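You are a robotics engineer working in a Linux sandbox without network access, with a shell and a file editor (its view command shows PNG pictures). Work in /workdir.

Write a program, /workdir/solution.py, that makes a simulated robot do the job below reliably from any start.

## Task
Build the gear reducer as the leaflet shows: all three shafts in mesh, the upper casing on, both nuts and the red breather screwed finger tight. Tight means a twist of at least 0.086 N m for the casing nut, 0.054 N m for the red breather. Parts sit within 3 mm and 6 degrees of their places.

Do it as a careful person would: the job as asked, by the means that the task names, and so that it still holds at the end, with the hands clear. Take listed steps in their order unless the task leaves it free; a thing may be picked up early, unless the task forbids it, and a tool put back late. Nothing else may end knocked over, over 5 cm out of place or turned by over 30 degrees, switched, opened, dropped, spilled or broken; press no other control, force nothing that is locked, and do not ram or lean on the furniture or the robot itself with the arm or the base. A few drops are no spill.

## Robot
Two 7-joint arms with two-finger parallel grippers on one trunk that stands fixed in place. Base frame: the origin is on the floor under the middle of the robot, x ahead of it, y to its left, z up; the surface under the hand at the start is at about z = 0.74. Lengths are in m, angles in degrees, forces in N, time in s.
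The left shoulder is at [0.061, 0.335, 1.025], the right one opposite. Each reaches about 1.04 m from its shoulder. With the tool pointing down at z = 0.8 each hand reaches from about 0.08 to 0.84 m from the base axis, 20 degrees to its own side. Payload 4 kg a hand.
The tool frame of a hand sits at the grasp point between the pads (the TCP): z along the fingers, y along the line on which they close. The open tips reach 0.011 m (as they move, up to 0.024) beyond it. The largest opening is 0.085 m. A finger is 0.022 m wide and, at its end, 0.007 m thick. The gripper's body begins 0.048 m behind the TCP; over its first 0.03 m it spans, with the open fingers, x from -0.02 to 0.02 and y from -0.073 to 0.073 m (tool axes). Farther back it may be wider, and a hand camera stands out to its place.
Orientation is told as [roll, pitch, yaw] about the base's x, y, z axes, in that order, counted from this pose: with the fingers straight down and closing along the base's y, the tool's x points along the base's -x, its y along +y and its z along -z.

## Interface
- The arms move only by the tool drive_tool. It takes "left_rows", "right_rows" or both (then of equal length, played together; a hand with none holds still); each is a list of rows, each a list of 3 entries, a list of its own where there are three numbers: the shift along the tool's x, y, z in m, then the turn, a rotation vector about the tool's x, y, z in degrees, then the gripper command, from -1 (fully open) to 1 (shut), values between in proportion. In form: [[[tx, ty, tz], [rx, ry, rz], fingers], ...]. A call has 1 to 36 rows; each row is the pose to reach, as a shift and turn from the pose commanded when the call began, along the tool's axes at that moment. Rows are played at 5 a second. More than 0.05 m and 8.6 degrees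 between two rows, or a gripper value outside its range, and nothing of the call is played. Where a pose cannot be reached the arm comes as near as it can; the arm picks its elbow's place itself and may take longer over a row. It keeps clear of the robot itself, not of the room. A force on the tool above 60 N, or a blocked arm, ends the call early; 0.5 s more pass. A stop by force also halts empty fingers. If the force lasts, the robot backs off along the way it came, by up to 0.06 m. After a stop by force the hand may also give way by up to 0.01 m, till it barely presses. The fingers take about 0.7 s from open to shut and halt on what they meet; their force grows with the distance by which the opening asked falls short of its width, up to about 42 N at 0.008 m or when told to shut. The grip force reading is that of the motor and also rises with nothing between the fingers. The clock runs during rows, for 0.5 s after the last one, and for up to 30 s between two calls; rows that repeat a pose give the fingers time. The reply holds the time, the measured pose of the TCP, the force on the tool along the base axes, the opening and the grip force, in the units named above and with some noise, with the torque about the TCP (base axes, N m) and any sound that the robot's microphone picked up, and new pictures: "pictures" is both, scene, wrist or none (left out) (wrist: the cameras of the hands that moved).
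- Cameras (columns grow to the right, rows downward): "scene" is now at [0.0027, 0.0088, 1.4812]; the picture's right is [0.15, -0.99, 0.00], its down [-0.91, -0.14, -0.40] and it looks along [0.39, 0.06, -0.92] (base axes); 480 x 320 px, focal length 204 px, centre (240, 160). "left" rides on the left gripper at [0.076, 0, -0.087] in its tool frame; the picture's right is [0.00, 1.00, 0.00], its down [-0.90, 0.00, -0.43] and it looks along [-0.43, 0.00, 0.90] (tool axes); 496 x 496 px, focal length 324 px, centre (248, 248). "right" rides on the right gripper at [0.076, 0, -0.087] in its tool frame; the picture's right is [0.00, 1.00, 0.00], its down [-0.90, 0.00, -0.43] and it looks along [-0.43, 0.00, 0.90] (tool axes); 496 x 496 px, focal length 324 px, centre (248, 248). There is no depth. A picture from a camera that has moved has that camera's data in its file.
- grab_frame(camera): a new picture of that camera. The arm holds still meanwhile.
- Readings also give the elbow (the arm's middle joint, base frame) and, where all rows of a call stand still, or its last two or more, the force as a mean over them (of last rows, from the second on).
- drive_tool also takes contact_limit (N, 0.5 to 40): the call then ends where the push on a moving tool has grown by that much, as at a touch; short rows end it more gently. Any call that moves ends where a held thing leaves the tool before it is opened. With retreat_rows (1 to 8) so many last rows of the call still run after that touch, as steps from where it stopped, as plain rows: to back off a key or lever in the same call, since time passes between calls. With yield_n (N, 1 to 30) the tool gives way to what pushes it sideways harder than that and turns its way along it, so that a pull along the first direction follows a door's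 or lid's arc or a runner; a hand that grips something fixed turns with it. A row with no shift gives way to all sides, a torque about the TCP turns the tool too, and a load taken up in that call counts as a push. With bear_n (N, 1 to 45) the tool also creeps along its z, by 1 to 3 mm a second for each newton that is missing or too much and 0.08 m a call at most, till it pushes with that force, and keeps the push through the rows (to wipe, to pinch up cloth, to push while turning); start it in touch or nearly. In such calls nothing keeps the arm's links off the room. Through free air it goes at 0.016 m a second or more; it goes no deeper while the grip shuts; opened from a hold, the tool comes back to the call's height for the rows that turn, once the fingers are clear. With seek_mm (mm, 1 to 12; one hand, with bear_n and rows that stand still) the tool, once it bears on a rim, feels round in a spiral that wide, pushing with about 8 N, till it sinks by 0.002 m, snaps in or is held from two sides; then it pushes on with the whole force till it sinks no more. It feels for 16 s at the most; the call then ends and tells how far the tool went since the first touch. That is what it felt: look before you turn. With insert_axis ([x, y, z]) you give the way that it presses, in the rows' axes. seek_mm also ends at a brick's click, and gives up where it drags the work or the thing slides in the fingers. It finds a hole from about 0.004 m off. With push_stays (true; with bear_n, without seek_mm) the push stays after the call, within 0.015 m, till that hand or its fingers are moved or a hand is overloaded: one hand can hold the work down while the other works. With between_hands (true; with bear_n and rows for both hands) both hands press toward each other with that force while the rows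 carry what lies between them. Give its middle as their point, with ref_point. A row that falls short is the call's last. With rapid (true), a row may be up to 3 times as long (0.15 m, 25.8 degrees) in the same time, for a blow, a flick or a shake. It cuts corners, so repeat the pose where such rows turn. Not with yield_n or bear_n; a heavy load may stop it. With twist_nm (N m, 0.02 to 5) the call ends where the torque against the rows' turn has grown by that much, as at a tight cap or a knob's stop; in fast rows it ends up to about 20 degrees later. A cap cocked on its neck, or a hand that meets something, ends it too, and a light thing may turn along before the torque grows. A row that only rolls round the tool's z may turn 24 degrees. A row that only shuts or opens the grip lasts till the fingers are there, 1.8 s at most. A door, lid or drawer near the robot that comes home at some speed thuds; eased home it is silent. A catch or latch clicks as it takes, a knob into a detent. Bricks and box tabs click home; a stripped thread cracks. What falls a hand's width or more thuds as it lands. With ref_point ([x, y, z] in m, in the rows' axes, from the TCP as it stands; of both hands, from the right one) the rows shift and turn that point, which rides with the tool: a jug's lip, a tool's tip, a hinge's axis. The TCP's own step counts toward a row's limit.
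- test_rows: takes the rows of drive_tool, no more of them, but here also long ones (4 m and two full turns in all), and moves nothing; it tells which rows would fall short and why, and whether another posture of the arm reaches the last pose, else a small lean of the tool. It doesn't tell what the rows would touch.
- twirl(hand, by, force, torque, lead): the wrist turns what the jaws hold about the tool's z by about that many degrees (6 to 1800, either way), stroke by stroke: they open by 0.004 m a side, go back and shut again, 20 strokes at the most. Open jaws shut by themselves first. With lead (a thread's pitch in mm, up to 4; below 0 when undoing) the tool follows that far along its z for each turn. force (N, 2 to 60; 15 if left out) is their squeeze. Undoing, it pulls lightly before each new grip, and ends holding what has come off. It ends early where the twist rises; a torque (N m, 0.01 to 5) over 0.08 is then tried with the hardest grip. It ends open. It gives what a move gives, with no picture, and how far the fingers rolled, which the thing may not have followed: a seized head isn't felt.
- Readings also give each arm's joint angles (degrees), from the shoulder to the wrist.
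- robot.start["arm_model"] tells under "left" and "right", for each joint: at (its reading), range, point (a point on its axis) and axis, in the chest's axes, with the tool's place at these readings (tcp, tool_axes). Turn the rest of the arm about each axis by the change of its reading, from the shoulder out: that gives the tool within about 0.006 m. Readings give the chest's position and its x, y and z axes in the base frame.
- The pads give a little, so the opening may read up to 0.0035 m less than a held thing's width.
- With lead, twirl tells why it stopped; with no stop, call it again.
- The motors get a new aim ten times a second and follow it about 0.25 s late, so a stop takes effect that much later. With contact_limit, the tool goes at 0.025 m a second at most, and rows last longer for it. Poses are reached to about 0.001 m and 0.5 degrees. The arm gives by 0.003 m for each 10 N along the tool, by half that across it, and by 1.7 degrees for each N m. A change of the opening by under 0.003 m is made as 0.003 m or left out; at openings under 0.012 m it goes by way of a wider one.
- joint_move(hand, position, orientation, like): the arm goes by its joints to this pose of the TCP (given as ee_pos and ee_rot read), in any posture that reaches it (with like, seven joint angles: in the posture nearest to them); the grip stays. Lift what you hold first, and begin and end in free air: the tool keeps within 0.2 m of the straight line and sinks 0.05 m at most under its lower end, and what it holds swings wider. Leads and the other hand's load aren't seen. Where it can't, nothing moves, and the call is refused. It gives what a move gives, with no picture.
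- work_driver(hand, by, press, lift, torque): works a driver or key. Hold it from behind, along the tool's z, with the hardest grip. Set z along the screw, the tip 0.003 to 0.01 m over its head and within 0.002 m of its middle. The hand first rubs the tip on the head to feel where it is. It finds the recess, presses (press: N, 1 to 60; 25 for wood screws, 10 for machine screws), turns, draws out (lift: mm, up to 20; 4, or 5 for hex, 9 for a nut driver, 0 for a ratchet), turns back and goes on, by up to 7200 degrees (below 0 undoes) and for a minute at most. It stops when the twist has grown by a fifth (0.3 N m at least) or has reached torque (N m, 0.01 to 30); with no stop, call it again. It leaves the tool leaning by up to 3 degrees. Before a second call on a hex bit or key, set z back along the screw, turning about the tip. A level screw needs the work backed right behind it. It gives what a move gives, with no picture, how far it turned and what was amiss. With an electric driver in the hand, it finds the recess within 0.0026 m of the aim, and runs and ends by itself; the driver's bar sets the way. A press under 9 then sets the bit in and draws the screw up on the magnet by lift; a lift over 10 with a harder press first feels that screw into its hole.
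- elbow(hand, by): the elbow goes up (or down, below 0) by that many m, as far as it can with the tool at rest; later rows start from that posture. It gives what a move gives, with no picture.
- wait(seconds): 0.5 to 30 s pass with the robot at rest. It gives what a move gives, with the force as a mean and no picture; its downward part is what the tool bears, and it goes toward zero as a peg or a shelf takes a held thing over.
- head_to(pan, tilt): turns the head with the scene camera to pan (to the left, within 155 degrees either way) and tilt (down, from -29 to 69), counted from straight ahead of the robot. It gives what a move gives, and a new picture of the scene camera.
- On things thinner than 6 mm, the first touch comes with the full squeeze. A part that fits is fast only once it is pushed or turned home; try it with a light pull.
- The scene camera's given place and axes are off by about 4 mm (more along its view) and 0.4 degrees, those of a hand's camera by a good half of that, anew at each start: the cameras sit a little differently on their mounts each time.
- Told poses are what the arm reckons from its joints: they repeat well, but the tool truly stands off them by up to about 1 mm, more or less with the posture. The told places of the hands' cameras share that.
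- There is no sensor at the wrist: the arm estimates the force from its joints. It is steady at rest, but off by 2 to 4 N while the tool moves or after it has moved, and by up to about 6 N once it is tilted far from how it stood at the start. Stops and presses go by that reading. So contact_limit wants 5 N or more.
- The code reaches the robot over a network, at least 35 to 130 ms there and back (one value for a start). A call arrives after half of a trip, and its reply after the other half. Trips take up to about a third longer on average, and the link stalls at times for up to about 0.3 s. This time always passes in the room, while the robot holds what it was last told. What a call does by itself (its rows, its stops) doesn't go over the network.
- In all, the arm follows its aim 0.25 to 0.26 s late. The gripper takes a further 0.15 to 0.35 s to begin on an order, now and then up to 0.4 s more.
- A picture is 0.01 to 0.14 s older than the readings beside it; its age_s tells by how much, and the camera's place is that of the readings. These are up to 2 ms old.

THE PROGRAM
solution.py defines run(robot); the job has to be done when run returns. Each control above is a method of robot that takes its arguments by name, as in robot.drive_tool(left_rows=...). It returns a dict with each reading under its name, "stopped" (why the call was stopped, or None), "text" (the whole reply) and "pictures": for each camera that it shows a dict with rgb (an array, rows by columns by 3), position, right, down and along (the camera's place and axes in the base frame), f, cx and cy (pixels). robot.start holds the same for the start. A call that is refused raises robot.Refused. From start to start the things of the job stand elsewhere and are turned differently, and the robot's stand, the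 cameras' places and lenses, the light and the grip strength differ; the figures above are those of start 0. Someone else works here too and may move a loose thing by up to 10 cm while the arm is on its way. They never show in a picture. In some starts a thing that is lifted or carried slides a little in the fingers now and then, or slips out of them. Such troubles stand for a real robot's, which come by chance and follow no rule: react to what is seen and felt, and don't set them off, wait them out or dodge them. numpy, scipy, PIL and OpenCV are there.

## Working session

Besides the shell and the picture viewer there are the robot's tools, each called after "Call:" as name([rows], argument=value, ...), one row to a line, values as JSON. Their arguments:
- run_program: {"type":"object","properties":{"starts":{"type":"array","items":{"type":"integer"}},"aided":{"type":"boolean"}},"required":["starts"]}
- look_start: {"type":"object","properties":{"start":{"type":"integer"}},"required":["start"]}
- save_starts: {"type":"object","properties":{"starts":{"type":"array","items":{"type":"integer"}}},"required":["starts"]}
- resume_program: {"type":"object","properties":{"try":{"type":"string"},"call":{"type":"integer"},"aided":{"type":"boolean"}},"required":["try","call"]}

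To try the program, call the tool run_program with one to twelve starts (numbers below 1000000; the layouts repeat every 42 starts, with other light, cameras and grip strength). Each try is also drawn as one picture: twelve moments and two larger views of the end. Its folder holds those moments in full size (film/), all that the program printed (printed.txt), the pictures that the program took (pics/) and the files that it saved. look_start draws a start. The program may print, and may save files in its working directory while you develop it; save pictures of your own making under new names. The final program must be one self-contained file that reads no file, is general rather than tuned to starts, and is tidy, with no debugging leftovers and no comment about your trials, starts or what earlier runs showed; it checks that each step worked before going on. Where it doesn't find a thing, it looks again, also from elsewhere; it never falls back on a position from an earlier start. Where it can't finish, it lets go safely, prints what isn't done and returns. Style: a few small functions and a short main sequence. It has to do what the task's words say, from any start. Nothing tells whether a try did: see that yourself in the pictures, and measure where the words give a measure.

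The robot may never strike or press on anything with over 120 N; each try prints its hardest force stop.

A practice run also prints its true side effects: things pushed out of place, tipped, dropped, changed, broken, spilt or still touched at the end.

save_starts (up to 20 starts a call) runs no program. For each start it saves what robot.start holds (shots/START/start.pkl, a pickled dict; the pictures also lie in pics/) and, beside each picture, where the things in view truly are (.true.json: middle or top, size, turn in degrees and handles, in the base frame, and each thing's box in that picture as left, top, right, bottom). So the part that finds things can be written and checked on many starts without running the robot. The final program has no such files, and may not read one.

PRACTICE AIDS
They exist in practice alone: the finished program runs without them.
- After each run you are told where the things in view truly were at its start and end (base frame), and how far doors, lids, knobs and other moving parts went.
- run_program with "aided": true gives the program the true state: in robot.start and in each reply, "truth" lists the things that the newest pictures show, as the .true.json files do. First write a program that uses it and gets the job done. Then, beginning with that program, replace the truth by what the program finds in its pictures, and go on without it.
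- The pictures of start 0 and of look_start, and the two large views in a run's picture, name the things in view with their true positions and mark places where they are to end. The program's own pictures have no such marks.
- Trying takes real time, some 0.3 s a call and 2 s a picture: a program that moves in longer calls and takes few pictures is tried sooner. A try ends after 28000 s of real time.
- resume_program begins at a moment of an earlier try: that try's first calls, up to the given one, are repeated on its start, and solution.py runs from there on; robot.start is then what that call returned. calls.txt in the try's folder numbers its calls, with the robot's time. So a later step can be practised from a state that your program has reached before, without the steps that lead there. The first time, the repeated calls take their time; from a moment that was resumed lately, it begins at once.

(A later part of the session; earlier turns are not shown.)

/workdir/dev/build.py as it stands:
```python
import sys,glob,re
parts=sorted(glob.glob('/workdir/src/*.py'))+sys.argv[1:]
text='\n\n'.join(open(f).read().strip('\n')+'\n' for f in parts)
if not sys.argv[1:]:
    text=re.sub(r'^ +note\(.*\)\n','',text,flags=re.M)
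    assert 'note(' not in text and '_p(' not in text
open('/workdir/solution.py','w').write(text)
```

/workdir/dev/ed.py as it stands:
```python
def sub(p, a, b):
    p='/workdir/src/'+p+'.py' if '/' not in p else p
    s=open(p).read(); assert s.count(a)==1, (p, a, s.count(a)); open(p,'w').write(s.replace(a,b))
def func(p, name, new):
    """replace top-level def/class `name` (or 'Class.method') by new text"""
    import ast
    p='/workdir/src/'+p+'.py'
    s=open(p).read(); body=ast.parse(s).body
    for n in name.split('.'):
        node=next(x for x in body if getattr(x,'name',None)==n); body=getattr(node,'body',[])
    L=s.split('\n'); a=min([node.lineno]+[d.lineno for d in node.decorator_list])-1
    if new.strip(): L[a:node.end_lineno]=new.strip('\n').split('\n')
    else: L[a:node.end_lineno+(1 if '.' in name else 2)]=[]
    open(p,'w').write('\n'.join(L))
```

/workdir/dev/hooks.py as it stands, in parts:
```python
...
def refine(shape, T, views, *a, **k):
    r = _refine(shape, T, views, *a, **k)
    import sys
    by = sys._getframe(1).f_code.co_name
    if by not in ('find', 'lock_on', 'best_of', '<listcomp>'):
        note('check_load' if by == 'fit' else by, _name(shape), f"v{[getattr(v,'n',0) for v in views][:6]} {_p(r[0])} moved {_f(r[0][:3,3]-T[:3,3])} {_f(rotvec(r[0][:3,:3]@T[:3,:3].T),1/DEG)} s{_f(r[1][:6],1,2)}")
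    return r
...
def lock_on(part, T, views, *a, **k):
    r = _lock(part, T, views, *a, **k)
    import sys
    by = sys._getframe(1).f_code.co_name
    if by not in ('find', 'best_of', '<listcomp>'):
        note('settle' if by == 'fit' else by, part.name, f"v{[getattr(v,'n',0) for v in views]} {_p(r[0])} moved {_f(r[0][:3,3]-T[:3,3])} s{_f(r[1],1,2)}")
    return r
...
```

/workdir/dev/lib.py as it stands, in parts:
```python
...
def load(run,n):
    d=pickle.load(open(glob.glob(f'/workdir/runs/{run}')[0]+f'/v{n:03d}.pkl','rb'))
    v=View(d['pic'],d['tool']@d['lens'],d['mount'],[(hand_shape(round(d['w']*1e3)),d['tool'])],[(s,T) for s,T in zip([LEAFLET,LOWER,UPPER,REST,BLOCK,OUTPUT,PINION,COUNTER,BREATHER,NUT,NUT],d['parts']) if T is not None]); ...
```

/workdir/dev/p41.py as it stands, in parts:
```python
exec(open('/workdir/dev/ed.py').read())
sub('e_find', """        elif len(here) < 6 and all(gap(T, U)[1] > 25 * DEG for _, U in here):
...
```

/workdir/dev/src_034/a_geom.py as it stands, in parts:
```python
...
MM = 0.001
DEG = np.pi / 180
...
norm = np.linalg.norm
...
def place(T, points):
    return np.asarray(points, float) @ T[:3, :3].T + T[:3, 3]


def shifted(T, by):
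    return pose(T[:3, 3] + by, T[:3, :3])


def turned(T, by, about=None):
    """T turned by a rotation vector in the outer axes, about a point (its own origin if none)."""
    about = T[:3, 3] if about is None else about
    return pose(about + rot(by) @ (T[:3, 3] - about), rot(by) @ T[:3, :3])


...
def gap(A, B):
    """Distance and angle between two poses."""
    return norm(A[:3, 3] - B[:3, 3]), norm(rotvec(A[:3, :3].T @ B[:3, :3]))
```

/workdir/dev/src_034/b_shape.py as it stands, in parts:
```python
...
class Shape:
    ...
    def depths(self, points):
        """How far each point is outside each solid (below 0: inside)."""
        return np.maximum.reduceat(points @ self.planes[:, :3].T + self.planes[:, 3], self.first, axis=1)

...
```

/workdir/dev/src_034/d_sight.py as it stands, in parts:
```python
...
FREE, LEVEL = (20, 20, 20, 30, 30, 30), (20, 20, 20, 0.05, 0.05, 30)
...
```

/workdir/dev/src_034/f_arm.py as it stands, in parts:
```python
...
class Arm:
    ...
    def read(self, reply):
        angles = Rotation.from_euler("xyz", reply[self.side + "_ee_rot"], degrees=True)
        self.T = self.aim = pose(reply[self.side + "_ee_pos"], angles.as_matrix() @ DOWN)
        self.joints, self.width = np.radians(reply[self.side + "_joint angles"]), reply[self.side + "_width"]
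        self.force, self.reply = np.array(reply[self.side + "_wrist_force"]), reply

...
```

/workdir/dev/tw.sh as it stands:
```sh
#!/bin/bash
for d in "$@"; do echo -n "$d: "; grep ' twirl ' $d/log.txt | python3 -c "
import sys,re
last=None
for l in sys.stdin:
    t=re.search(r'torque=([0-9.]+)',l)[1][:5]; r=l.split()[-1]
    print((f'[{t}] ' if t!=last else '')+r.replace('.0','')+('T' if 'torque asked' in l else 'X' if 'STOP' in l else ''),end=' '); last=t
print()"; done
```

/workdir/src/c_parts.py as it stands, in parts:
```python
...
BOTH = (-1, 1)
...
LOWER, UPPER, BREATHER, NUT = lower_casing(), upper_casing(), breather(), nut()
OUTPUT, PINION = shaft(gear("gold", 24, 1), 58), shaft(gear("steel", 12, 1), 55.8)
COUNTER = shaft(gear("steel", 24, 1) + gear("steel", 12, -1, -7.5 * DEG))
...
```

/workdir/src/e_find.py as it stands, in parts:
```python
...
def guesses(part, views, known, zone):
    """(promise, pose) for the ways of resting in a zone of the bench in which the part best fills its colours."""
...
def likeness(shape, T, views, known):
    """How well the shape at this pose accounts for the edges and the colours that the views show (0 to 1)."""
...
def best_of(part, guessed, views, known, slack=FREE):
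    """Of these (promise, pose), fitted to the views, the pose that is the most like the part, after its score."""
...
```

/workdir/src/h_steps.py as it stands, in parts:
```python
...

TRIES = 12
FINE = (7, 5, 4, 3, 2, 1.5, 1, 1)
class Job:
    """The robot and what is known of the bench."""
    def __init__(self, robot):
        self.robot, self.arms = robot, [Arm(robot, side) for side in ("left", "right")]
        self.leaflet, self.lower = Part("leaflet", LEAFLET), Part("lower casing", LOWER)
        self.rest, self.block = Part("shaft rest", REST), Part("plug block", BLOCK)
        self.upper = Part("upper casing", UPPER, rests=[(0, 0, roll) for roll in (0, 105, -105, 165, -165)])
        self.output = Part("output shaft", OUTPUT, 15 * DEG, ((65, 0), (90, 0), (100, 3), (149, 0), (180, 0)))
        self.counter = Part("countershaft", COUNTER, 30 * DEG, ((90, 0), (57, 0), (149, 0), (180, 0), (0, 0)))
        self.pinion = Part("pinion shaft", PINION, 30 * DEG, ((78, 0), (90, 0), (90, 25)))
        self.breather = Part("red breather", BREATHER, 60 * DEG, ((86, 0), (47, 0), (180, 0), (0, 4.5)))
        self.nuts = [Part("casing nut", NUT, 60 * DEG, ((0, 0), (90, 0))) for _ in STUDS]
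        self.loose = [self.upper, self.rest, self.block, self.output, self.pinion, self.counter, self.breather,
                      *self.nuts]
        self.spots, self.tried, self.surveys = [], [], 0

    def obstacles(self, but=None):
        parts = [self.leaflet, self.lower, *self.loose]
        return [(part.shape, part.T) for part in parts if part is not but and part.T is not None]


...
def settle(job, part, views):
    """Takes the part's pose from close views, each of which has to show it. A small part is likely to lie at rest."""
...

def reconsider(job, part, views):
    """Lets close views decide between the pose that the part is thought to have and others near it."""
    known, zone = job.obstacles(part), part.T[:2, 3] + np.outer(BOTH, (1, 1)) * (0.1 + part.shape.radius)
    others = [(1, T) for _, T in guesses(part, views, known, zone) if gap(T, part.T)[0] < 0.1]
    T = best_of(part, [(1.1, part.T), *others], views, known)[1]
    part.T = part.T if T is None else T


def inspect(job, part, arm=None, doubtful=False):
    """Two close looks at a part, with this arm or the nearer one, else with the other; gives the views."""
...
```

View /workdir/dev/m.png

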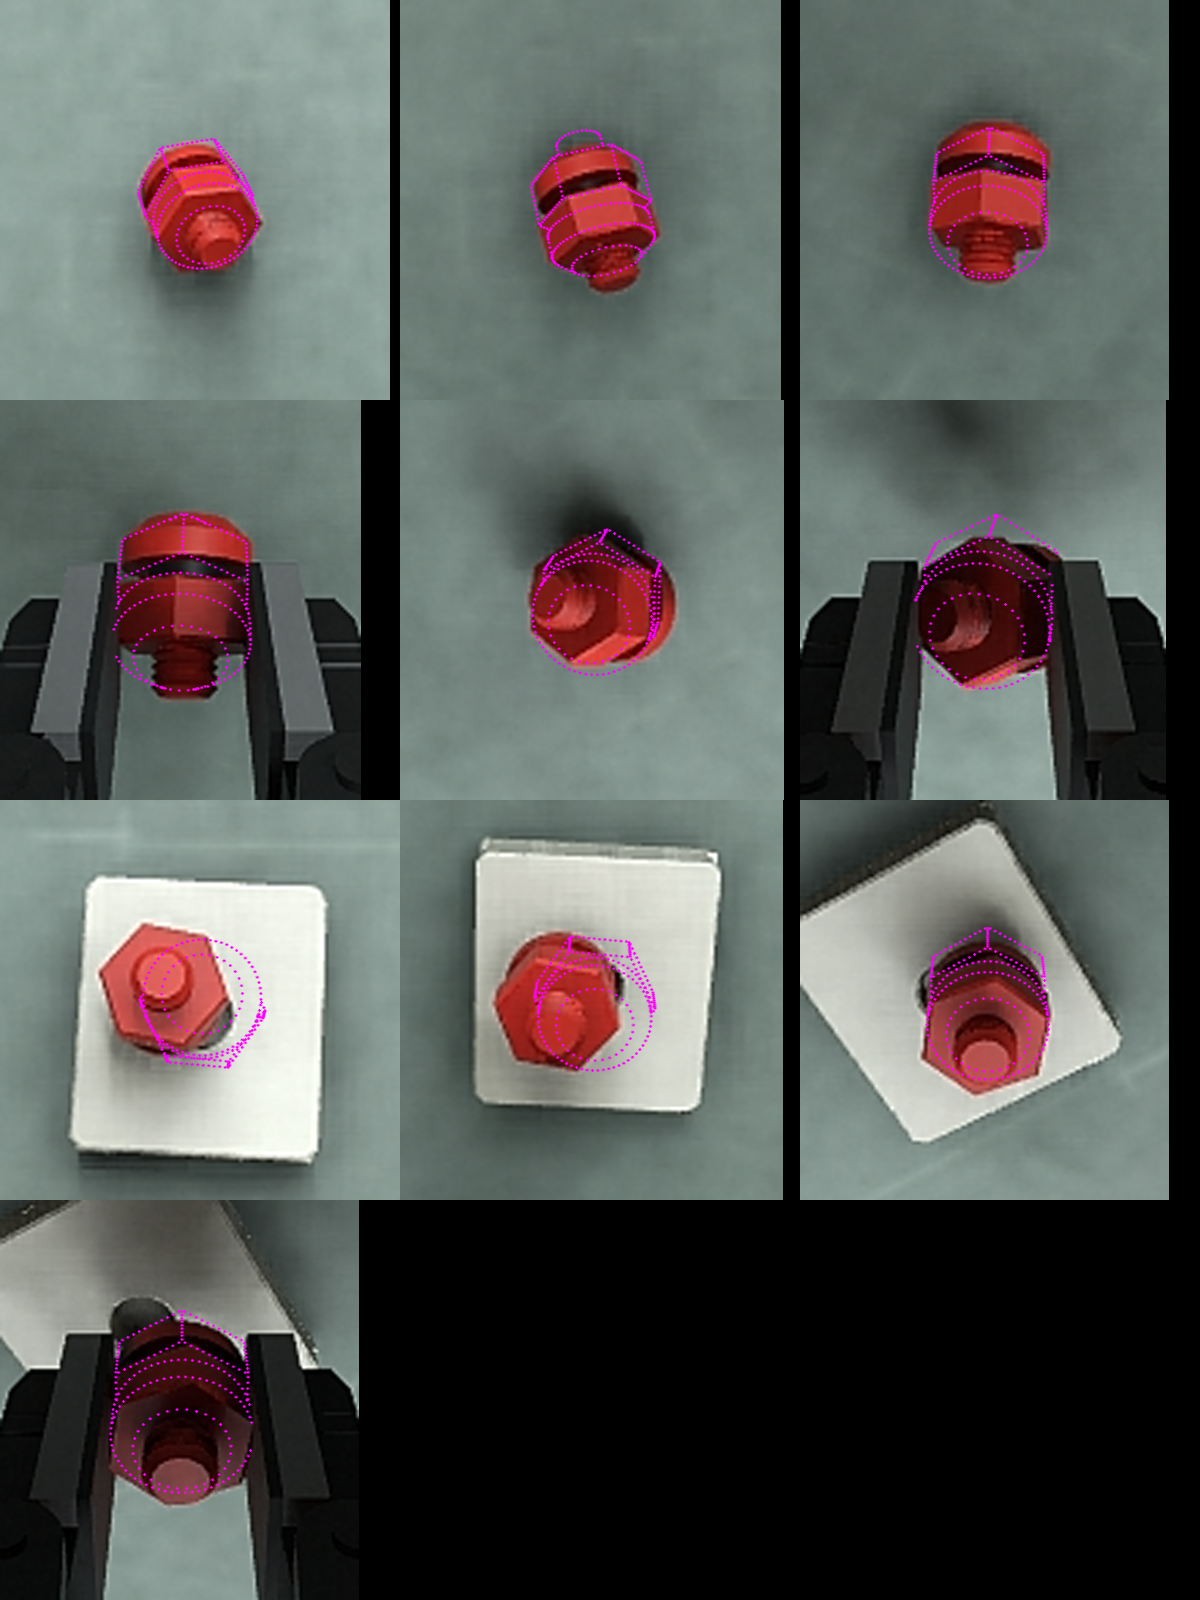

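```bash
cd /workdir && cat dev/t36.py; cat dev/reg.py | head -40
```

```text
exec(open('/workdir/dev/lib.py').read())
import re,sys
# replays reconsider+settle of handled parts
def note(*a): pass
st=pickle.load(open('/workdir/runs/026_start43/state1.pkl','rb'))
class R: start=st['start']
job=Job(R); parts=[job.leaflet,job.lower,*job.loose]
for d in sys.argv[1:]:
    run=d.split('/')[-1]; want=None; started=False
    for l in open(d+'/log.txt'):
        started|=l.startswith('# STEP 2 ')
        m=re.match(r'# (find|relay) (casing nut|red breather|output shaft|countershaft|pinion shaft|upper casing) ',l)
        if m and started: want=m[2]
        m=re.match(r'# settle (.*) v\[(\d+), (\d+)\] \[([^]]*)\] z\[([^]]*)\]',l)
        if not m or m[1]!=want: continue
        want=None; p0,z=np.array(eval(m[4]))/1e3,np.array(eval(m[5]))
        V=[load(run,int(m[k])) for k in (2,3)]
        for p,T in zip(parts,V[1].d['parts']): p.T=T
        part=min([p for p in parts if p.name==m[1] and p.T is not None],key=lambda p:norm(p.T[:3,3]-p0))
        t=time.time()
        try: reconsider(job,part,V); settle(job,part,V); out=''
        except Failed as e: out='FAILED'
        a=norm(swing(unit(z),part.T[:3,2]))/DEG
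        print(run,m[2],part.name,f'{norm(part.T[:3,3]-p0)*1e3:.1f}mm {min(a,180-a) if part.shape is NUT else a:.0f}d {time.time()-t:.0f}s',out,flush=True)
import sys
exec(open('/workdir/dev/lib.py').read())
L=[]
def note(*a): L.append(a)
for run in sys.argv[1:]:
    d=f'/workdir/runs/{run}'
    st=pickle.load(open(d+'/state1.pkl','rb'))
    V=[load(run,n) for n in range(1,19)]
    for v in V: v.mount=st['arms'][v.d['side']=='right'][0]
    class R: start=st['start']
    job=Job(R); job.leaflet.T,job.lower.T=st['parts'][0][0],st['parts'][1][0]
    p=pickle.load(open(sorted(glob.glob(d+'/s[0-9]*.pkl'))[-1],'rb'))['pic']; job.leaflet.T=refine(LEAFLET,shifted(find_leaflet(View(p,camera_pose(p))),-X*0.012),V,(20,20,0.1,0.05,0.05,5),(12,10,8,6,4,3,2))[0]
    t=time.time(); L.clear(); take_stock(job,V); out=[]
    for p,(T,f),l in zip(job.loose,st['parts'][2:],L):
        if p.T is None: out.append(p.name+f' NONE {l[2]}'); continue
        ref=[U for q,(U,_) in zip(job.loose,st['parts'][2:]) if q.shape is p.shape and U is not None]
        if p.shape is NUT: ref=[pose(t['centre']) for v in V for t in v.d['truth'] or [] if 'nut' in t['name']]
        U=min(ref,key=lambda U:gap(U,p.T)[0])
        a=norm(swing(U[:3,2],p.T[:3,2]))/DEG
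        out.append(f"{p.name.split()[0]} {gap(U,p.T)[0]*1e3:.0f}mm {min(a,180-a) if p.shape is NUT else a:.0f}d {l[2][0]}")
    print(run,f'{time.time()-t:.0f}s',' | '.join(out),flush=True)
```

```bash
cd /workdir && python3 - <<'E'
exec(open('/workdir/dev/ed.py').read())
sub('h_steps','((86, 0), (47, 0), (180, 0), (0, 4.5))','((86, 0), (47, 0), (134, 0), (180, 0), (0, 4.5))')
func('h_steps','reconsider','''def reconsider(job, part, views):
    """Lets close views decide between the pose that the part is thought to have, its reverse, and others near it."""
    known, zone = job.obstacles(part), part.T[:2, 3] + np.outer(BOTH, (1, 1)) * (0.1 + part.shape.radius)
    others = [T for _, T in guesses(part, views, known, zone) if gap(T, part.T)[0] < 0.1]
    reverse = turned(part.T, part.T[:3, 0] * np.pi, place(part.T, (part.shape.low + part.shape.high) / 2))
    others += [shifted(reverse, Z * rise * MM) for rise in (0, 7)]
    T = best_of(part, [(1.1, part.T), *((1, T) for T in others)], views, known)[1]
    part.T = part.T if T is None else T
''')
E
cat > dev/t42.py <<'E'
exec(open('/workdir/dev/lib.py').read())
def note(*a): pass
st=pickle.load(open('/workdir/runs/026_start43/state1.pkl','rb'))
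class R: start=st['start']
job=Job(R); parts=[job.leaflet,job.lower,*job.loose]
for ns in ((279,280),(303,304),(310,311),(174,175),(255,256),(198,199)):
    V=[load('036_start112',n) for n in ns]
    for p,T in zip(parts,V[1].d['parts']): p.T=T
    part=job.breather; part.misses=[]
    try: reconsider(job,part,V); settle(job,part,V); out=''
    except Failed as e: out='FAILED'
    print(ns,(place(part.T,Z*0.006)*1e3).round(1),np.degrees(np.arccos(part.T[2,2])).round(),out,likeness(part.shape,part.T,V,job.obstacles(part)),[(t['centre'],t['tilt']) for t in V[1].d['truth'] if 'breather' in t['name']])
E
python3 dev/t42.py; awk 'length>120' src/*.py
```

```text
(279, 280) [ 560.9 -285.5  754. ] 134.0  0.6345131685164571 [([0.561, -0.285, 0.754], 134)]
(303, 304) [ 561.5 -284.9  754. ] 134.0  0.6370234278169868 [([0.562, -0.285, 0.754], 134)]
(310, 311) [ 431.4 -378.   757.5] 0.0  0.36472151296460475 [([0.431, -0.378, 0.765], 180)]
(174, 175) [ 445.4 -380.6  757.5] 0.0  0.5764431480233141 [([0.446, -0.38, 0.758], 0)]
(255, 256) [ 444.9 -380.7  757.5] 0.0  0.5791733176355682 [([0.445, -0.38, 0.758], 0)]
(198, 199) [ 635.6 -231.9  752.9] 180.0  0.6007590320997387 [([0.636, -0.232, 0.753], 180)]
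```

```bash
cd /workdir && cat >> dev/t42.py <<'E'
V=[load('036_start112',n) for n in (310,311)]
for p,T in zip(parts,V[1].d['parts']): p.T=T
part=job.breather; known=job.obstacles(part)
print((part.T[:3,3]*1e3).round(1))
def show(T): return (place(T,Z*0.006)*1e3).round(1),np.degrees(np.arccos(np.clip(T[2,2],-1,1))).round(),round(likeness(part.shape,T,V,known),2)
zone=part.T[:2, 3] + np.outer(BOTH, (1, 1)) * (0.1 + part.shape.radius)
reverse = turned(part.T, part.T[:3, 0] * np.pi, place(part.T, (part.shape.low + part.shape.high) / 2))
for T in [part.T]+[T for _,T in guesses(part,V,known,zone)]+[shifted(reverse,Z*r*MM) for r in (0,7)]:
    U=refine(part.shape,T,V,FREE,(8,6,4,3,2),known)[0]; W=lock_on(part,U,V,FREE,others=known)[0]
    print(show(T),show(U),show(W))
E
python3 dev/t42.py | tail -n +7
```

```text
[ 437.8 -380.2  751.7]
(array([ 437.8, -380.2,  757.7]), np.float64(0.0), np.float64(0.06)) (array([ 431.5, -378.7,  755.9]), np.float64(9.0), np.float64(0.24)) (array([ 430.5, -377. ,  760.9]), np.float64(13.0), np.float64(0.45))
(array([ 437.8, -380.2,  757.5]), np.float64(180.0), np.float64(0.07)) (array([ 431.9, -378.3,  763.6]), np.float64(153.0), np.float64(0.27)) (array([ 431.3, -377.9,  763.8]), np.float64(146.0), np.float64(0.3))
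(array([ 437.8, -380.2,  764.5]), np.float64(180.0), np.float64(0.08)) (array([ 432. , -378.5,  764.8]), np.float64(154.0), np.float64(0.26)) (array([ 431.7, -378. ,  764.2]), np.float64(148.0), np.float64(0.28))
```

```bash
cd /workdir && python3 - <<'E'
exec(open('/workdir/dev/ed.py').read())
func('h_steps','reconsider','''def reconsider(job, part, views):
    """Lets close views decide between the pose that the part is thought to have and others near it."""
    known, zone = job.obstacles(part), part.T[:2, 3] + np.outer(BOTH, (1, 1)) * (0.1 + part.shape.radius)
    others = [(1, T) for _, T in guesses(part, views, known, zone) if gap(T, part.T)[0] < 0.1]
    T = best_of(part, [(1.1, part.T), *others], views, known)[1]
    part.T = part.T if T is None else T
''')
E
python3 - <<'E'
exec(open('/workdir/dev/lib.py').read())
for name,sh in (('output',OUTPUT),('counter',COUNTER),('pinion',PINION),('breather',BREATHER)):
    rng=np.random.default_rng(0); P=rng.uniform(sh.low,sh.high,(60000,3)); ins=sh.depths(P).min(1)<0; cz=P[ins,2].mean()
    pts=np.vstack(sh.corners); r=norm(pts[:,:2],axis=1); prof=np.vstack([np.c_[r,pts[:,2]],np.c_[-r,pts[:,2]]])
    t=np.arange(0,181)*DEG
    h=np.array([ -(( -prof[:,0]*np.sin(a)+(prof[:,1]-cz)*np.cos(a)).min()) for a in t])*1e3
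    hh=np.r_[h[1],h,h[-2]]
    mins=[i for i in range(181) if hh[i+1]<=hh[i] and hh[i+1]<=hh[i+2]]
    print(name,round(cz*1e3,1),[(i,round(h[i],1),round(min(h[max(i-12,0):i+1].max() if i else 99,h[i:i+13].max() if i<180 else 99)-h[i],2)) for i in mins])
E
```

```text
output 4.2 [(0, np.float64(62.2), np.float64(0.18)), (66, np.float64(30.3), np.float64(1.66)), (90, np.float64(32.3), np.float64(0.07)), (149, np.float64(26.7), np.float64(0.02)), (180, np.float64(23.5), np.float64(2.16))]
counter 4.5 [(0, np.float64(32.2), np.float64(1.97)), (57, np.float64(28.4), np.float64(2.61)), (90, np.float64(32.3), np.float64(0.09)), (149, np.float64(26.5), np.float64(0.02)), (180, np.float64(23.2), np.float64(2.17))]
pinion -1.3 [(0, np.float64(54.5), np.float64(0.21)), (82, np.float64(16.6), np.float64(1.79)), (180, np.float64(29.0), np.float64(2.04))]
breather 7.8 [(0, np.float64(14.8), np.float64(0.6)), (48, np.float64(13.3), np.float64(0.08)), (90, np.float64(10.9), np.float64(0.44)), (98, np.float64(10.9), np.float64(0.48)), (138, np.float64(12.7), np.float64(0.13)), (180, np.float64(11.1), np.float64(1.14))]
```

```bash
cd /workdir && sed -i 's/^TRIES = 12/TRIES = 16/' src/h_steps.py && python3 dev/build.py dev/hooks.py && rm -rf dev/src_039 && cp -r src dev/src_039 && df -h /workdir | tail -1
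```

```text
/dev/vda        252G   20G   62G  25% /
```

Call:
run_program(starts=[128,129,130,131,132,133], aided=true)

```text
start 128: the program ran to its end; ended at 1318 s after 480 calls; force stops 0; side effects: none; picture: runs/039_start128/film.png
truly, at the start (base frame, m): output shaft middle [0.277, 0.034, 0.762], turned 15.0 degrees; countershaft middle [0.634, 0.23, 0.772], turned 151.0 degrees; pinion shaft middle [0.324, 0.311, 0.782], turned -71.0 degrees; upper casing middle [0.515, -0.398, 0.764], turned -106.0 degrees; casing nut middle [0.565, -0.213, 0.745], turned 37.0 degrees; casing nut middle [0.431, -0.23, 0.745], turned -63.0 degrees; red breather middle [0.251, -0.083, 0.75], turned -177.0 degrees; shaft rest middle [0.362, 0.242, 0.758], turned -71.0 degrees; plug block middle [0.395, -0.38, 0.746], turned -90.0 degrees; leaflet middle [0.748, -0.165, 0.873], turned -78.0 degrees
truly, at the end (base frame, m): output shaft middle [0.445, -0.095, 0.794], turned -90.0 degrees; pinion shaft middle [0.416, -0.005, 0.794], turned 90.0 degrees; upper casing middle [0.43, -0.058, 0.818], turned -90.0 degrees; casing nut middle [0.43, 0.042, 0.821], turned 97.0 degrees; red breather middle [0.43, -0.072, 0.848], turned -131.0 degrees; plug block middle [0.395, -0.38, 0.746], turned -90.0 degrees; shaft rest middle [0.362, 0.242, 0.758], turned -71.0 degrees
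the left arm: stopped in row 35 (left hand): the held thing left the tool
The gear reducer is built.

start 129: the program ran to its end; ended at 1234 s after 436 calls; force stops 0; side effects: none; picture: runs/039_start129/film.png
truly, at the start (base frame, m): output shaft middle [0.595, 0.126, 0.762], turned -80.0 degrees; countershaft middle [0.291, 0.148, 0.772], turned 77.0 degrees; pinion shaft middle [0.408, 0.299, 0.782], turned -82.0 degrees; upper casing middle [0.282, -0.085, 0.764], turned -96.0 degrees; casing nut middle [0.485, -0.375, 0.745], turned 68.0 degrees; red breather middle [0.537, -0.07, 0.75], turned -92.0 degrees; plug block middle [0.395, -0.38, 0.746], turned -90.0 degrees; shaft rest middle [0.433, 0.224, 0.758], turned -82.0 degrees; leaflet middle [0.818, -0.039, 0.873], turned -92.0 degrees
truly, at the end (base frame, m): output shaft middle [0.445, -0.095, 0.794], turned -90.0 degrees; pinion shaft middle [0.416, -0.005, 0.794], turned -90.0 degrees; upper casing middle [0.43, -0.058, 0.818], turned -90.0 degrees; red breather middle [0.43, -0.072, 0.848], turned -126.0 degrees; plug block middle [0.395, -0.38, 0.746], turned -90.0 degrees
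The gear reducer is built.

start 130: the program ran to its end; ended at 1629 s after 714 calls; force stops 0; side effects: none; picture: runs/039_start130/film.png
truly, at the start (base frame, m): output shaft middle [0.279, -0.153, 0.762], turned 49.0 degrees; countershaft middle [0.601, 0.091, 0.772], turned 58.0 degrees; pinion shaft middle [0.399, 0.294, 0.782], turned -104.0 degrees; upper casing middle [0.549, -0.153, 0.764], turned 70.0 degrees; casing nut middle [0.334, -0.004, 0.745], turned 131.0 degrees; casing nut middle [0.404, -0.237, 0.745], turned 83.0 degrees; red breather middle [0.481, -0.378, 0.75], turned 78.0 degrees; plug block middle [0.395, -0.38, 0.746], turned -90.0 degrees; shaft rest middle [0.393, 0.215, 0.758], turned -104.0 degrees; leaflet middle [0.802, -0.168, 0.873], turned -82.0 degrees
truly, at the end (base frame, m): upper casing middle [0.431, -0.058, 0.818], turned -90.0 degrees; red breather middle [0.431, -0.072, 0.848], turned 176.0 degrees; plug block middle [0.395, -0.38, 0.746], turned -90.0 degrees
the left arm: stopped in row 23 (left hand): the held thing left the tool
the right arm: stopped in row 26 (right hand): the held thing left the tool
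the casing nut is not where it was
the right arm: stopped in row 8 (right hand): the held thing left the tool
The gear reducer is built.

start 131: the program ran to its end; ended at 1888 s after 807 calls; force stops 0; side effects: none; picture: runs/039_start131/film.png
truly, at the start (base frame, m): output shaft middle [0.368, 0.117, 0.762], turned 112.0 degrees; countershaft middle [0.391, -0.035, 0.772], turned -165.0 degrees; pinion shaft middle [0.663, 0.188, 0.782], turned -100.0 degrees; upper casing middle [0.673, -0.274, 0.764], turned 70.0 degrees; casing nut middle [0.338, -0.318, 0.745], turned -66.0 degrees; casing nut middle [0.378, -0.512, 0.745], turned 19.0 degrees; red breather middle [0.559, -0.307, 0.75], turned -135.0 degrees; shaft rest middle [0.663, 0.109, 0.758], turned -100.0 degrees; plug block middle [0.495, -0.43, 0.746], turned -90.0 degrees; leaflet middle [0.882, -0.059, 0.873], turned -84.0 degrees
truly, at the end (base frame, m): upper casing middle [0.53, -0.108, 0.818], turned -90.0 degrees; red breather middle [0.53, -0.122, 0.848], turned -91.0 degrees; plug block middle [0.495, -0.43, 0.746], turned -90.0 degrees
the right arm: stopped in row 13 (right hand): the held thing left the tool
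the right arm: stopped in row 11 (right hand): the held thing left the tool
the right arm: stopped in row 18 (right hand): the held thing left the tool
the right arm: stopped in row 15 (right hand): the held thing left the tool
The gear reducer is built.

start 132: the program ran to its end; ended at 1386 s after 558 calls; force stops 0; side effects: none; picture: runs/039_start132/film.png
truly, at the start (base frame, m): output shaft middle [0.667, 0.137, 0.762], turned 30.0 degrees; countershaft middle [0.425, 0.14, 0.772], turned 154.0 degrees; pinion shaft middle [0.608, 0.462, 0.782], turned -56.0 degrees; upper casing middle [0.747, -0.238, 0.764], turned -131.0 degrees; red breather middle [0.638, -0.082, 0.75], turned -160.0 degrees
truly, at the end (base frame, m): output shaft middle [0.596, 0.055, 0.794], turned -90.0 degrees; pinion shaft middle [0.566, 0.145, 0.794], turned -90.0 degrees; upper casing middle [0.581, 0.092, 0.818], turned -90.0 degrees; casing nut middle [0.58, 0.192, 0.821], turned -107.0 degrees; red breather middle [0.581, 0.078, 0.848], turned -8.0 degrees; shaft rest middle [0.663, 0.405, 0.758], turned -56.0 degrees
the left arm: stopped in row 4 (left hand): the held thing left the tool
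the upper casing is not where it was
The gear reducer is built.

start 133: the program ran to its end; ended at 1633 s after 667 calls; force stops 0; side effects: none; picture: runs/039_start133/film.png
truly, at the start (base frame, m): output shaft middle [0.616, 0.028, 0.762], turned 102.0 degrees; countershaft middle [0.62, 0.153, 0.772], turned -61.0 degrees; pinion shaft middle [0.38, 0.437, 0.782], turned -90.0 degrees; upper casing middle [0.601, -0.238, 0.764], turned -111.0 degrees; casing nut middle [0.329, 0.067, 0.745], turned 159.0 degrees; casing nut middle [0.346, -0.076, 0.745], turned 161.0 degrees; red breather middle [0.361, -0.189, 0.75], turned -94.0 degrees; shaft rest middle [0.393, 0.359, 0.758], turned -90.0 degrees; plug block middle [0.445, -0.28, 0.746], turned -90.0 degrees
truly, at the end (base frame, m): upper casing middle [0.481, 0.042, 0.818], turned -90.0 degrees; red breather middle [0.48, 0.028, 0.848], turned -113.0 degrees; shaft rest middle [0.393, 0.359, 0.758], turned -90.0 degrees; plug block middle [0.445, -0.28, 0.746], turned -90.0 degrees
the left arm: stopped in row 5 (left hand): the held thing left the tool
the left arm: stopped in row 16 (left hand): the held thing left the tool
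the left arm: stopped in row 12 (left hand): the held thing left the tool
The gear reducer is built.
```

```bash
cd /workdir && cat > dev/final.py <<'E'
import sys,glob,pickle,numpy as np
for d in sys.argv[1:]:
    last={}; nuts=[]
    for f in sorted(glob.glob(d+'/v[0-9]*.pkl'))[-45:] :
        v=pickle.load(open(f,'rb'))
        for t in v['truth'] or []:
            if 'nut' in t['name']: nuts.append(t)
            else: last[t['name']]=t
    L=v['parts'][1]; o=lambda t:np.round((np.array(t['centre'])-L[:3,3])*1e3).astype(int).tolist()
    ns={}
    for t in nuts:
        p=o(t)
        if abs(p[0])<6 and abs(abs(p[1])-100)<6: ns[np.sign(p[1])]=p
    print(d.split('/')[-1],*[f"{k.split()[0]}{o(last[k])}" for k in ('output shaft','countershaft','pinion shaft','upper casing','red breather') if k in last],'nuts',list(ns.values()))
E
python3 dev/final.py runs/036* runs/039*; dev/tw.sh runs/039*
```

```text
036_start105 output[16, -37, -1] countershaft[0, 8, -1] pinion[-13, 53, -1] upper[1, 0, 23] red[1, -14, 53] nuts [[0, -100, 26], [0, 100, 26]]
036_start111 output[16, -37, 0] countershaft[0, 8, 0] pinion[-14, 53, 0] upper[1, 0, 24] red[1, -14, 54] nuts [[0, -100, 27], [0, 100, 27]]
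036_start112 output[15, -37, 0] countershaft[-1, 8, 0] pinion[-13, 53, 0] upper[0, 0, 24] red[0, -14, 54] nuts [[0, -100, 27], [0, 100, 27]]
036_start113 output[15, -37, 0] countershaft[0, 8, 0] pinion[-14, 53, 0] upper[0, 0, 24] red[0, -14, 54] nuts [[0, -100, 27], [0, 100, 27]]
036_start126 output[15, -37, 0] countershaft[0, 8, 0] pinion[-13, 53, 0] upper[0, 0, 24] red[0, -14, 54] nuts [[0, -100, 27], [0, 100, 27]]
036_start127 output[16, -37, 0] countershaft[0, 8, 0] pinion[-14, 53, 0] upper[1, 0, 24] red[1, -14, 54] nuts [[0, -100, 27], [0, 100, 27]]
039_start128 output[15, -37, 0] countershaft[0, 8, 0] pinion[-14, 53, 0] upper[0, 0, 24] red[0, -14, 54] nuts [[0, -100, 27], [0, 100, 27]]
039_start129 output[15, -38, 0] countershaft[0, 7, 0] pinion[-14, 52, 0] upper[0, -1, 24] red[0, -15, 54] nuts [[0, -101, 27], [0, 99, 27]]
039_start130 output[16, -36, 0] countershaft[0, 9, 0] pinion[-13, 54, 0] upper[1, 1, 24] red[1, -13, 54] nuts [[0, -99, 27], [0, 101, 27]]
039_start131 output[16, -37, 0] countershaft[1, 8, 0] pinion[-12, 53, 0] upper[1, 0, 24] red[1, -14, 54] nuts [[1, -100, 27], [1, 100, 27]]
039_start132 output[16, -37, -1] countershaft[0, 8, -1] pinion[-14, 53, -1] upper[1, 0, 23] red[1, -14, 53] nuts [[0, -100, 26], [0, 100, 26]]
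039_start133 output[16, -37, 0] countershaft[0, 8, 0] pinion[-13, 53, 0] upper[1, 0, 24] red[0, -14, 54] nuts [[0, -100, 27], [0, 100, 27]]
runs/039_start128: [0.22] 540 540 540 173T 2T 540 540 540 184T 1T [0.18] 540 540 205T 0T 
runs/039_start129: [0.22] 540 540 540 179T 2T 540 540 540 169T 2T [0.18] 540 540 204T 0T 
runs/039_start130: [0.22] 540 540 540 175T 2T 540 540 540 179T 2T [0.18] 540 540 205T 2T 
runs/039_start131: [0.22] 540 540 540 179T 2T 540 540 540 185T 2T [0.18] 540 540 220T 0T 
runs/039_start132: [0.156] 540 540 540 165T 2T [0.155] 540 540 540 175T 1T [0.157] 540 540 206T 2T 
runs/039_start133: [0.22] 540 540 540 179T 2T 540 540 540 226T 2T [0.18] 540 540 195T 2T 
```

Call:
run_program(starts=[134,135,136,137,138,139], aided=true)

```text
start 134: the program ran to its end; ended at 1337 s after 511 calls; force stops 0; side effects: none; picture: runs/040_start134/film.png
truly, at the start (base frame, m): output shaft middle [0.592, 0.15, 0.762], turned 102.0 degrees; countershaft middle [0.388, 0.115, 0.772], turned 16.0 degrees; pinion shaft middle [0.575, 0.392, 0.782], turned -95.0 degrees; upper casing middle [0.576, -0.303, 0.764], turned 87.0 degrees; casing nut middle [0.392, 0.039, 0.745], turned 160.0 degrees; casing nut middle [0.36, -0.317, 0.745], turned -119.0 degrees; red breather middle [0.777, -0.204, 0.75], turned 131.0 degrees; shaft rest middle [0.582, 0.313, 0.758], turned -95.0 degrees; plug block middle [0.495, -0.33, 0.746], turned -90.0 degrees
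truly, at the end (base frame, m): output shaft middle [0.545, -0.045, 0.794], turned -90.0 degrees; pinion shaft middle [0.516, 0.045, 0.794], turned -90.0 degrees; upper casing middle [0.53, -0.008, 0.818], turned -90.0 degrees; casing nut middle [0.53, 0.092, 0.821], turned -115.0 degrees; plug block middle [0.495, -0.33, 0.746], turned -90.0 degrees; shaft rest middle [0.582, 0.313, 0.758], turned -95.0 degrees
the countershaft is not where it was
The gear reducer is built.

start 135: the program ran to its end; ended at 1174 s after 402 calls; force stops 0; side effects: none; picture: runs/040_start135/film.png
truly, at the start (base frame, m): output shaft middle [0.504, -0.035, 0.762], turned -171.0 degrees; countershaft middle [0.494, 0.132, 0.772], turned -96.0 degrees; pinion shaft middle [0.636, 0.256, 0.782], turned -110.0 degrees; upper casing middle [0.729, -0.436, 0.764], turned 67.0 degrees; casing nut middle [0.708, -0.235, 0.745], turned 26.0 degrees; casing nut middle [0.552, -0.293, 0.745], turned -43.0 degrees; red breather middle [0.581, -0.35, 0.75], turned -69.0 degrees; shaft rest middle [0.622, 0.178, 0.758], turned -110.0 degrees; plug block middle [0.545, -0.43, 0.746], turned -90.0 degrees
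truly, at the end (base frame, m): output shaft middle [0.595, -0.145, 0.794], turned -90.0 degrees; countershaft middle [0.581, -0.1, 0.794], turned -90.0 degrees; pinion shaft middle [0.566, -0.055, 0.794], turned -90.0 degrees; upper casing middle [0.58, -0.108, 0.818], turned -90.0 degrees; red breather middle [0.58, -0.122, 0.848], turned -19.0 degrees; plug block middle [0.545, -0.43, 0.746], turned -90.0 degrees
The gear reducer is built.

start 136: the program ran to its end; ended at 2169 s after 1051 calls; force stops 0; side effects: none; picture: runs/040_start136/film.png
truly, at the start (base frame, m): output shaft middle [0.574, 0.149, 0.762], turned 46.0 degrees; countershaft middle [0.586, 0.253, 0.772], turned 162.0 degrees; pinion shaft middle [0.442, 0.42, 0.782], turned -103.0 degrees; upper casing middle [0.438, -0.161, 0.764], turned -179.0 degrees; casing nut middle [0.575, 0.081, 0.745], turned 66.0 degrees; casing nut middle [0.39, -0.268, 0.745], turned -32.0 degrees; red breather middle [0.351, -0.372, 0.75], turned 148.0 degrees; shaft rest middle [0.438, 0.34, 0.758], turned -103.0 degrees; plug block middle [0.445, -0.28, 0.746], turned -90.0 degrees; leaflet middle [0.761, 0.048, 0.873], turned -91.0 degrees
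truly, at the end (base frame, m): upper casing middle [0.48, 0.042, 0.818], turned -90.0 degrees; red breather middle [0.48, 0.028, 0.848], turned 5.0 degrees; shaft rest middle [0.438, 0.341, 0.758], turned -103.0 degrees; plug block middle [0.446, -0.279, 0.746], turned -90.0 degrees
the left arm: stopped in row 8 (left hand): the held thing left the tool
the left arm: stopped in row 8 (left hand): the held thing left the tool
the right arm: stopped in row 7 (right hand): the held thing left the tool
the right arm: stopped in row 8 (right hand): the held thing left the tool
the right arm: stopped in row 11 (right hand): the held thing left the tool
the right arm: stopped in row 4 (right hand): the held thing left the tool
the right arm: stopped in row 8 (right hand): the held thing left the tool
The gear reducer is built.

start 137: the program ran to its end; ended at 1331 s after 511 calls; force stops 0; side effects: none; picture: runs/040_start137/film.png
truly, at the start (base frame, m): output shaft middle [0.401, -0.083, 0.762], turned 153.0 degrees; countershaft middle [0.672, 0.334, 0.772], turned 101.0 degrees; pinion shaft middle [0.528, 0.393, 0.782], turned -80.0 degrees; upper casing middle [0.715, -0.273, 0.764], turned -80.0 degrees; casing nut middle [0.699, -0.009, 0.745], turned 45.0 degrees; casing nut middle [0.381, -0.386, 0.745], turned 25.0 degrees; red breather middle [0.495, -0.204, 0.75], turned 150.0 degrees; shaft rest middle [0.555, 0.319, 0.758], turned -80.0 degrees; plug block middle [0.495, -0.33, 0.746], turned -90.0 degrees
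truly, at the end (base frame, m): output shaft middle [0.546, -0.045, 0.794], turned -90.0 degrees; pinion shaft middle [0.517, 0.045, 0.794], turned -90.0 degrees; upper casing middle [0.53, -0.008, 0.818], turned -90.0 degrees; casing nut middle [0.53, -0.108, 0.821], turned -139.0 degrees; red breather middle [0.53, -0.022, 0.848], turned -14.0 degrees; plug block middle [0.495, -0.33, 0.746], turned -90.0 degrees; shaft rest middle [0.555, 0.319, 0.758], turned -80.0 degrees
the upper casing is not where it was
The gear reducer is built.

start 138: the program ran to its end; ended at 1253 s after 440 calls; force stops 0; side effects: none; picture: runs/040_start138/film.png
truly, at the start (base frame, m): output shaft middle [0.745, -0.1, 0.762], turned -130.0 degrees; countershaft middle [0.513, 0.006, 0.772], turned 83.0 degrees; pinion shaft middle [0.581, 0.275, 0.782], turned -127.0 degrees; upper casing middle [0.717, -0.418, 0.764], turned -40.0 degrees; casing nut middle [0.515, -0.434, 0.745], turned 160.0 degrees; casing nut middle [0.69, -0.214, 0.745], turned -123.0 degrees; red breather middle [0.476, -0.131, 0.75], turned 71.0 degrees; plug block middle [0.545, -0.38, 0.746], turned -90.0 degrees; shaft rest middle [0.545, 0.204, 0.758], turned -127.0 degrees
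truly, at the end (base frame, m): output shaft middle [0.595, -0.095, 0.794], turned -90.0 degrees; countershaft middle [0.58, -0.05, 0.794], turned -90.0 degrees; pinion shaft middle [0.567, -0.005, 0.794], turned -90.0 degrees; upper casing middle [0.58, -0.058, 0.818], turned -90.0 degrees; red breather middle [0.58, -0.072, 0.848], turned -18.0 degrees; plug block middle [0.545, -0.38, 0.746], turned -90.0 degrees
The gear reducer is built.

start 139: the program ran to its end; ended at 1167 s after 402 calls; force stops 0; side effects: none; picture: runs/040_start139/film.png
truly, at the start (base frame, m): output shaft middle [0.383, 0.222, 0.762], turned 61.0 degrees; countershaft middle [0.613, 0.181, 0.772], turned 4.0 degrees; pinion shaft middle [0.578, 0.415, 0.782], turned -85.0 degrees; upper casing middle [0.67, -0.243, 0.764], turned -56.0 degrees; casing nut middle [0.682, 0.049, 0.745], turned 53.0 degrees; casing nut middle [0.345, -0.253, 0.745], turned 122.0 degrees; red breather middle [0.413, -0.088, 0.75], turned 16.0 degrees; shaft rest middle [0.598, 0.338, 0.758], turned -85.0 degrees; plug block middle [0.495, -0.28, 0.746], turned -90.0 degrees
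truly, at the end (base frame, m): output shaft middle [0.545, 0.005, 0.794], turned -90.0 degrees; pinion shaft middle [0.516, 0.095, 0.794], turned -90.0 degrees; upper casing middle [0.53, 0.042, 0.818], turned -90.0 degrees; casing nut middle [0.53, 0.142, 0.821], turned -52.0 degrees; plug block middle [0.495, -0.28, 0.746], turned -90.0 degrees; shaft rest middle [0.598, 0.338, 0.758], turned -85.0 degrees
The gear reducer is built.
```

```bash
cd /workdir; python3 dev/final.py runs/040*; dev/tw.sh runs/040*
```

```text
040_start134 output[15, -37, 0] countershaft[-1, 8, 0] pinion[-14, 53, 0] upper[0, 0, 24] red[0, -14, 54] nuts [[0, -100, 27], [0, 100, 27]]
040_start135 output[15, -37, 0] countershaft[1, 8, 0] pinion[-14, 53, 0] upper[0, 0, 24] red[0, -14, 54] nuts [[0, -100, 27], [0, 100, 27]]
040_start136 output[15, -37, 0] countershaft[0, 8, 0] pinion[-13, 53, 0] upper[0, 0, 24] red[0, -14, 54] nuts [[0, 100, 27], [0, -100, 27]]
040_start137 output[16, -37, 0] countershaft[0, 8, 0] pinion[-13, 53, 0] upper[0, 0, 24] red[0, -14, 54] nuts [[0, -100, 27], [0, 100, 27]]
040_start138 output[15, -38, 0] countershaft[0, 7, 0] pinion[-13, 52, 0] upper[0, -1, 24] red[0, -15, 54] nuts [[0, -101, 27], [0, 99, 27]]
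040_start139 output[15, -37, 0] countershaft[0, 8, 0] pinion[-14, 53, 0] upper[0, 0, 24] red[0, -14, 54] nuts [[0, -100, 27], [0, 100, 27]]
runs/040_start134: [0.22] 540 540 540 184T 2T 540 540 540 184T 1T [0.18] 540 540 225T 1T 
runs/040_start135: [0.22] 540 540 540 169T 2T 540 540 540 175T 2T [0.18] 540 540 211T 1T 
runs/040_start136: [0.181] 540 540 540 175T 1T [0.18] 540 540 540 185T 2T [0.177] 540 540 195T 2T 
runs/040_start137: [0.189] 540 540 540 180T 2T [0.195] 540 540 540 175T 2T [0.18] 540 540 200T 2T 
runs/040_start138: [0.22] 540 540 540 169T 2T 540 540 540 164T 1T [0.18] 540 540 200T 1T 
runs/040_start139: [0.22] 540 540 540 190T 2T 540 540 540 184T 2T [0.18] 540 540 211T 2T 
```

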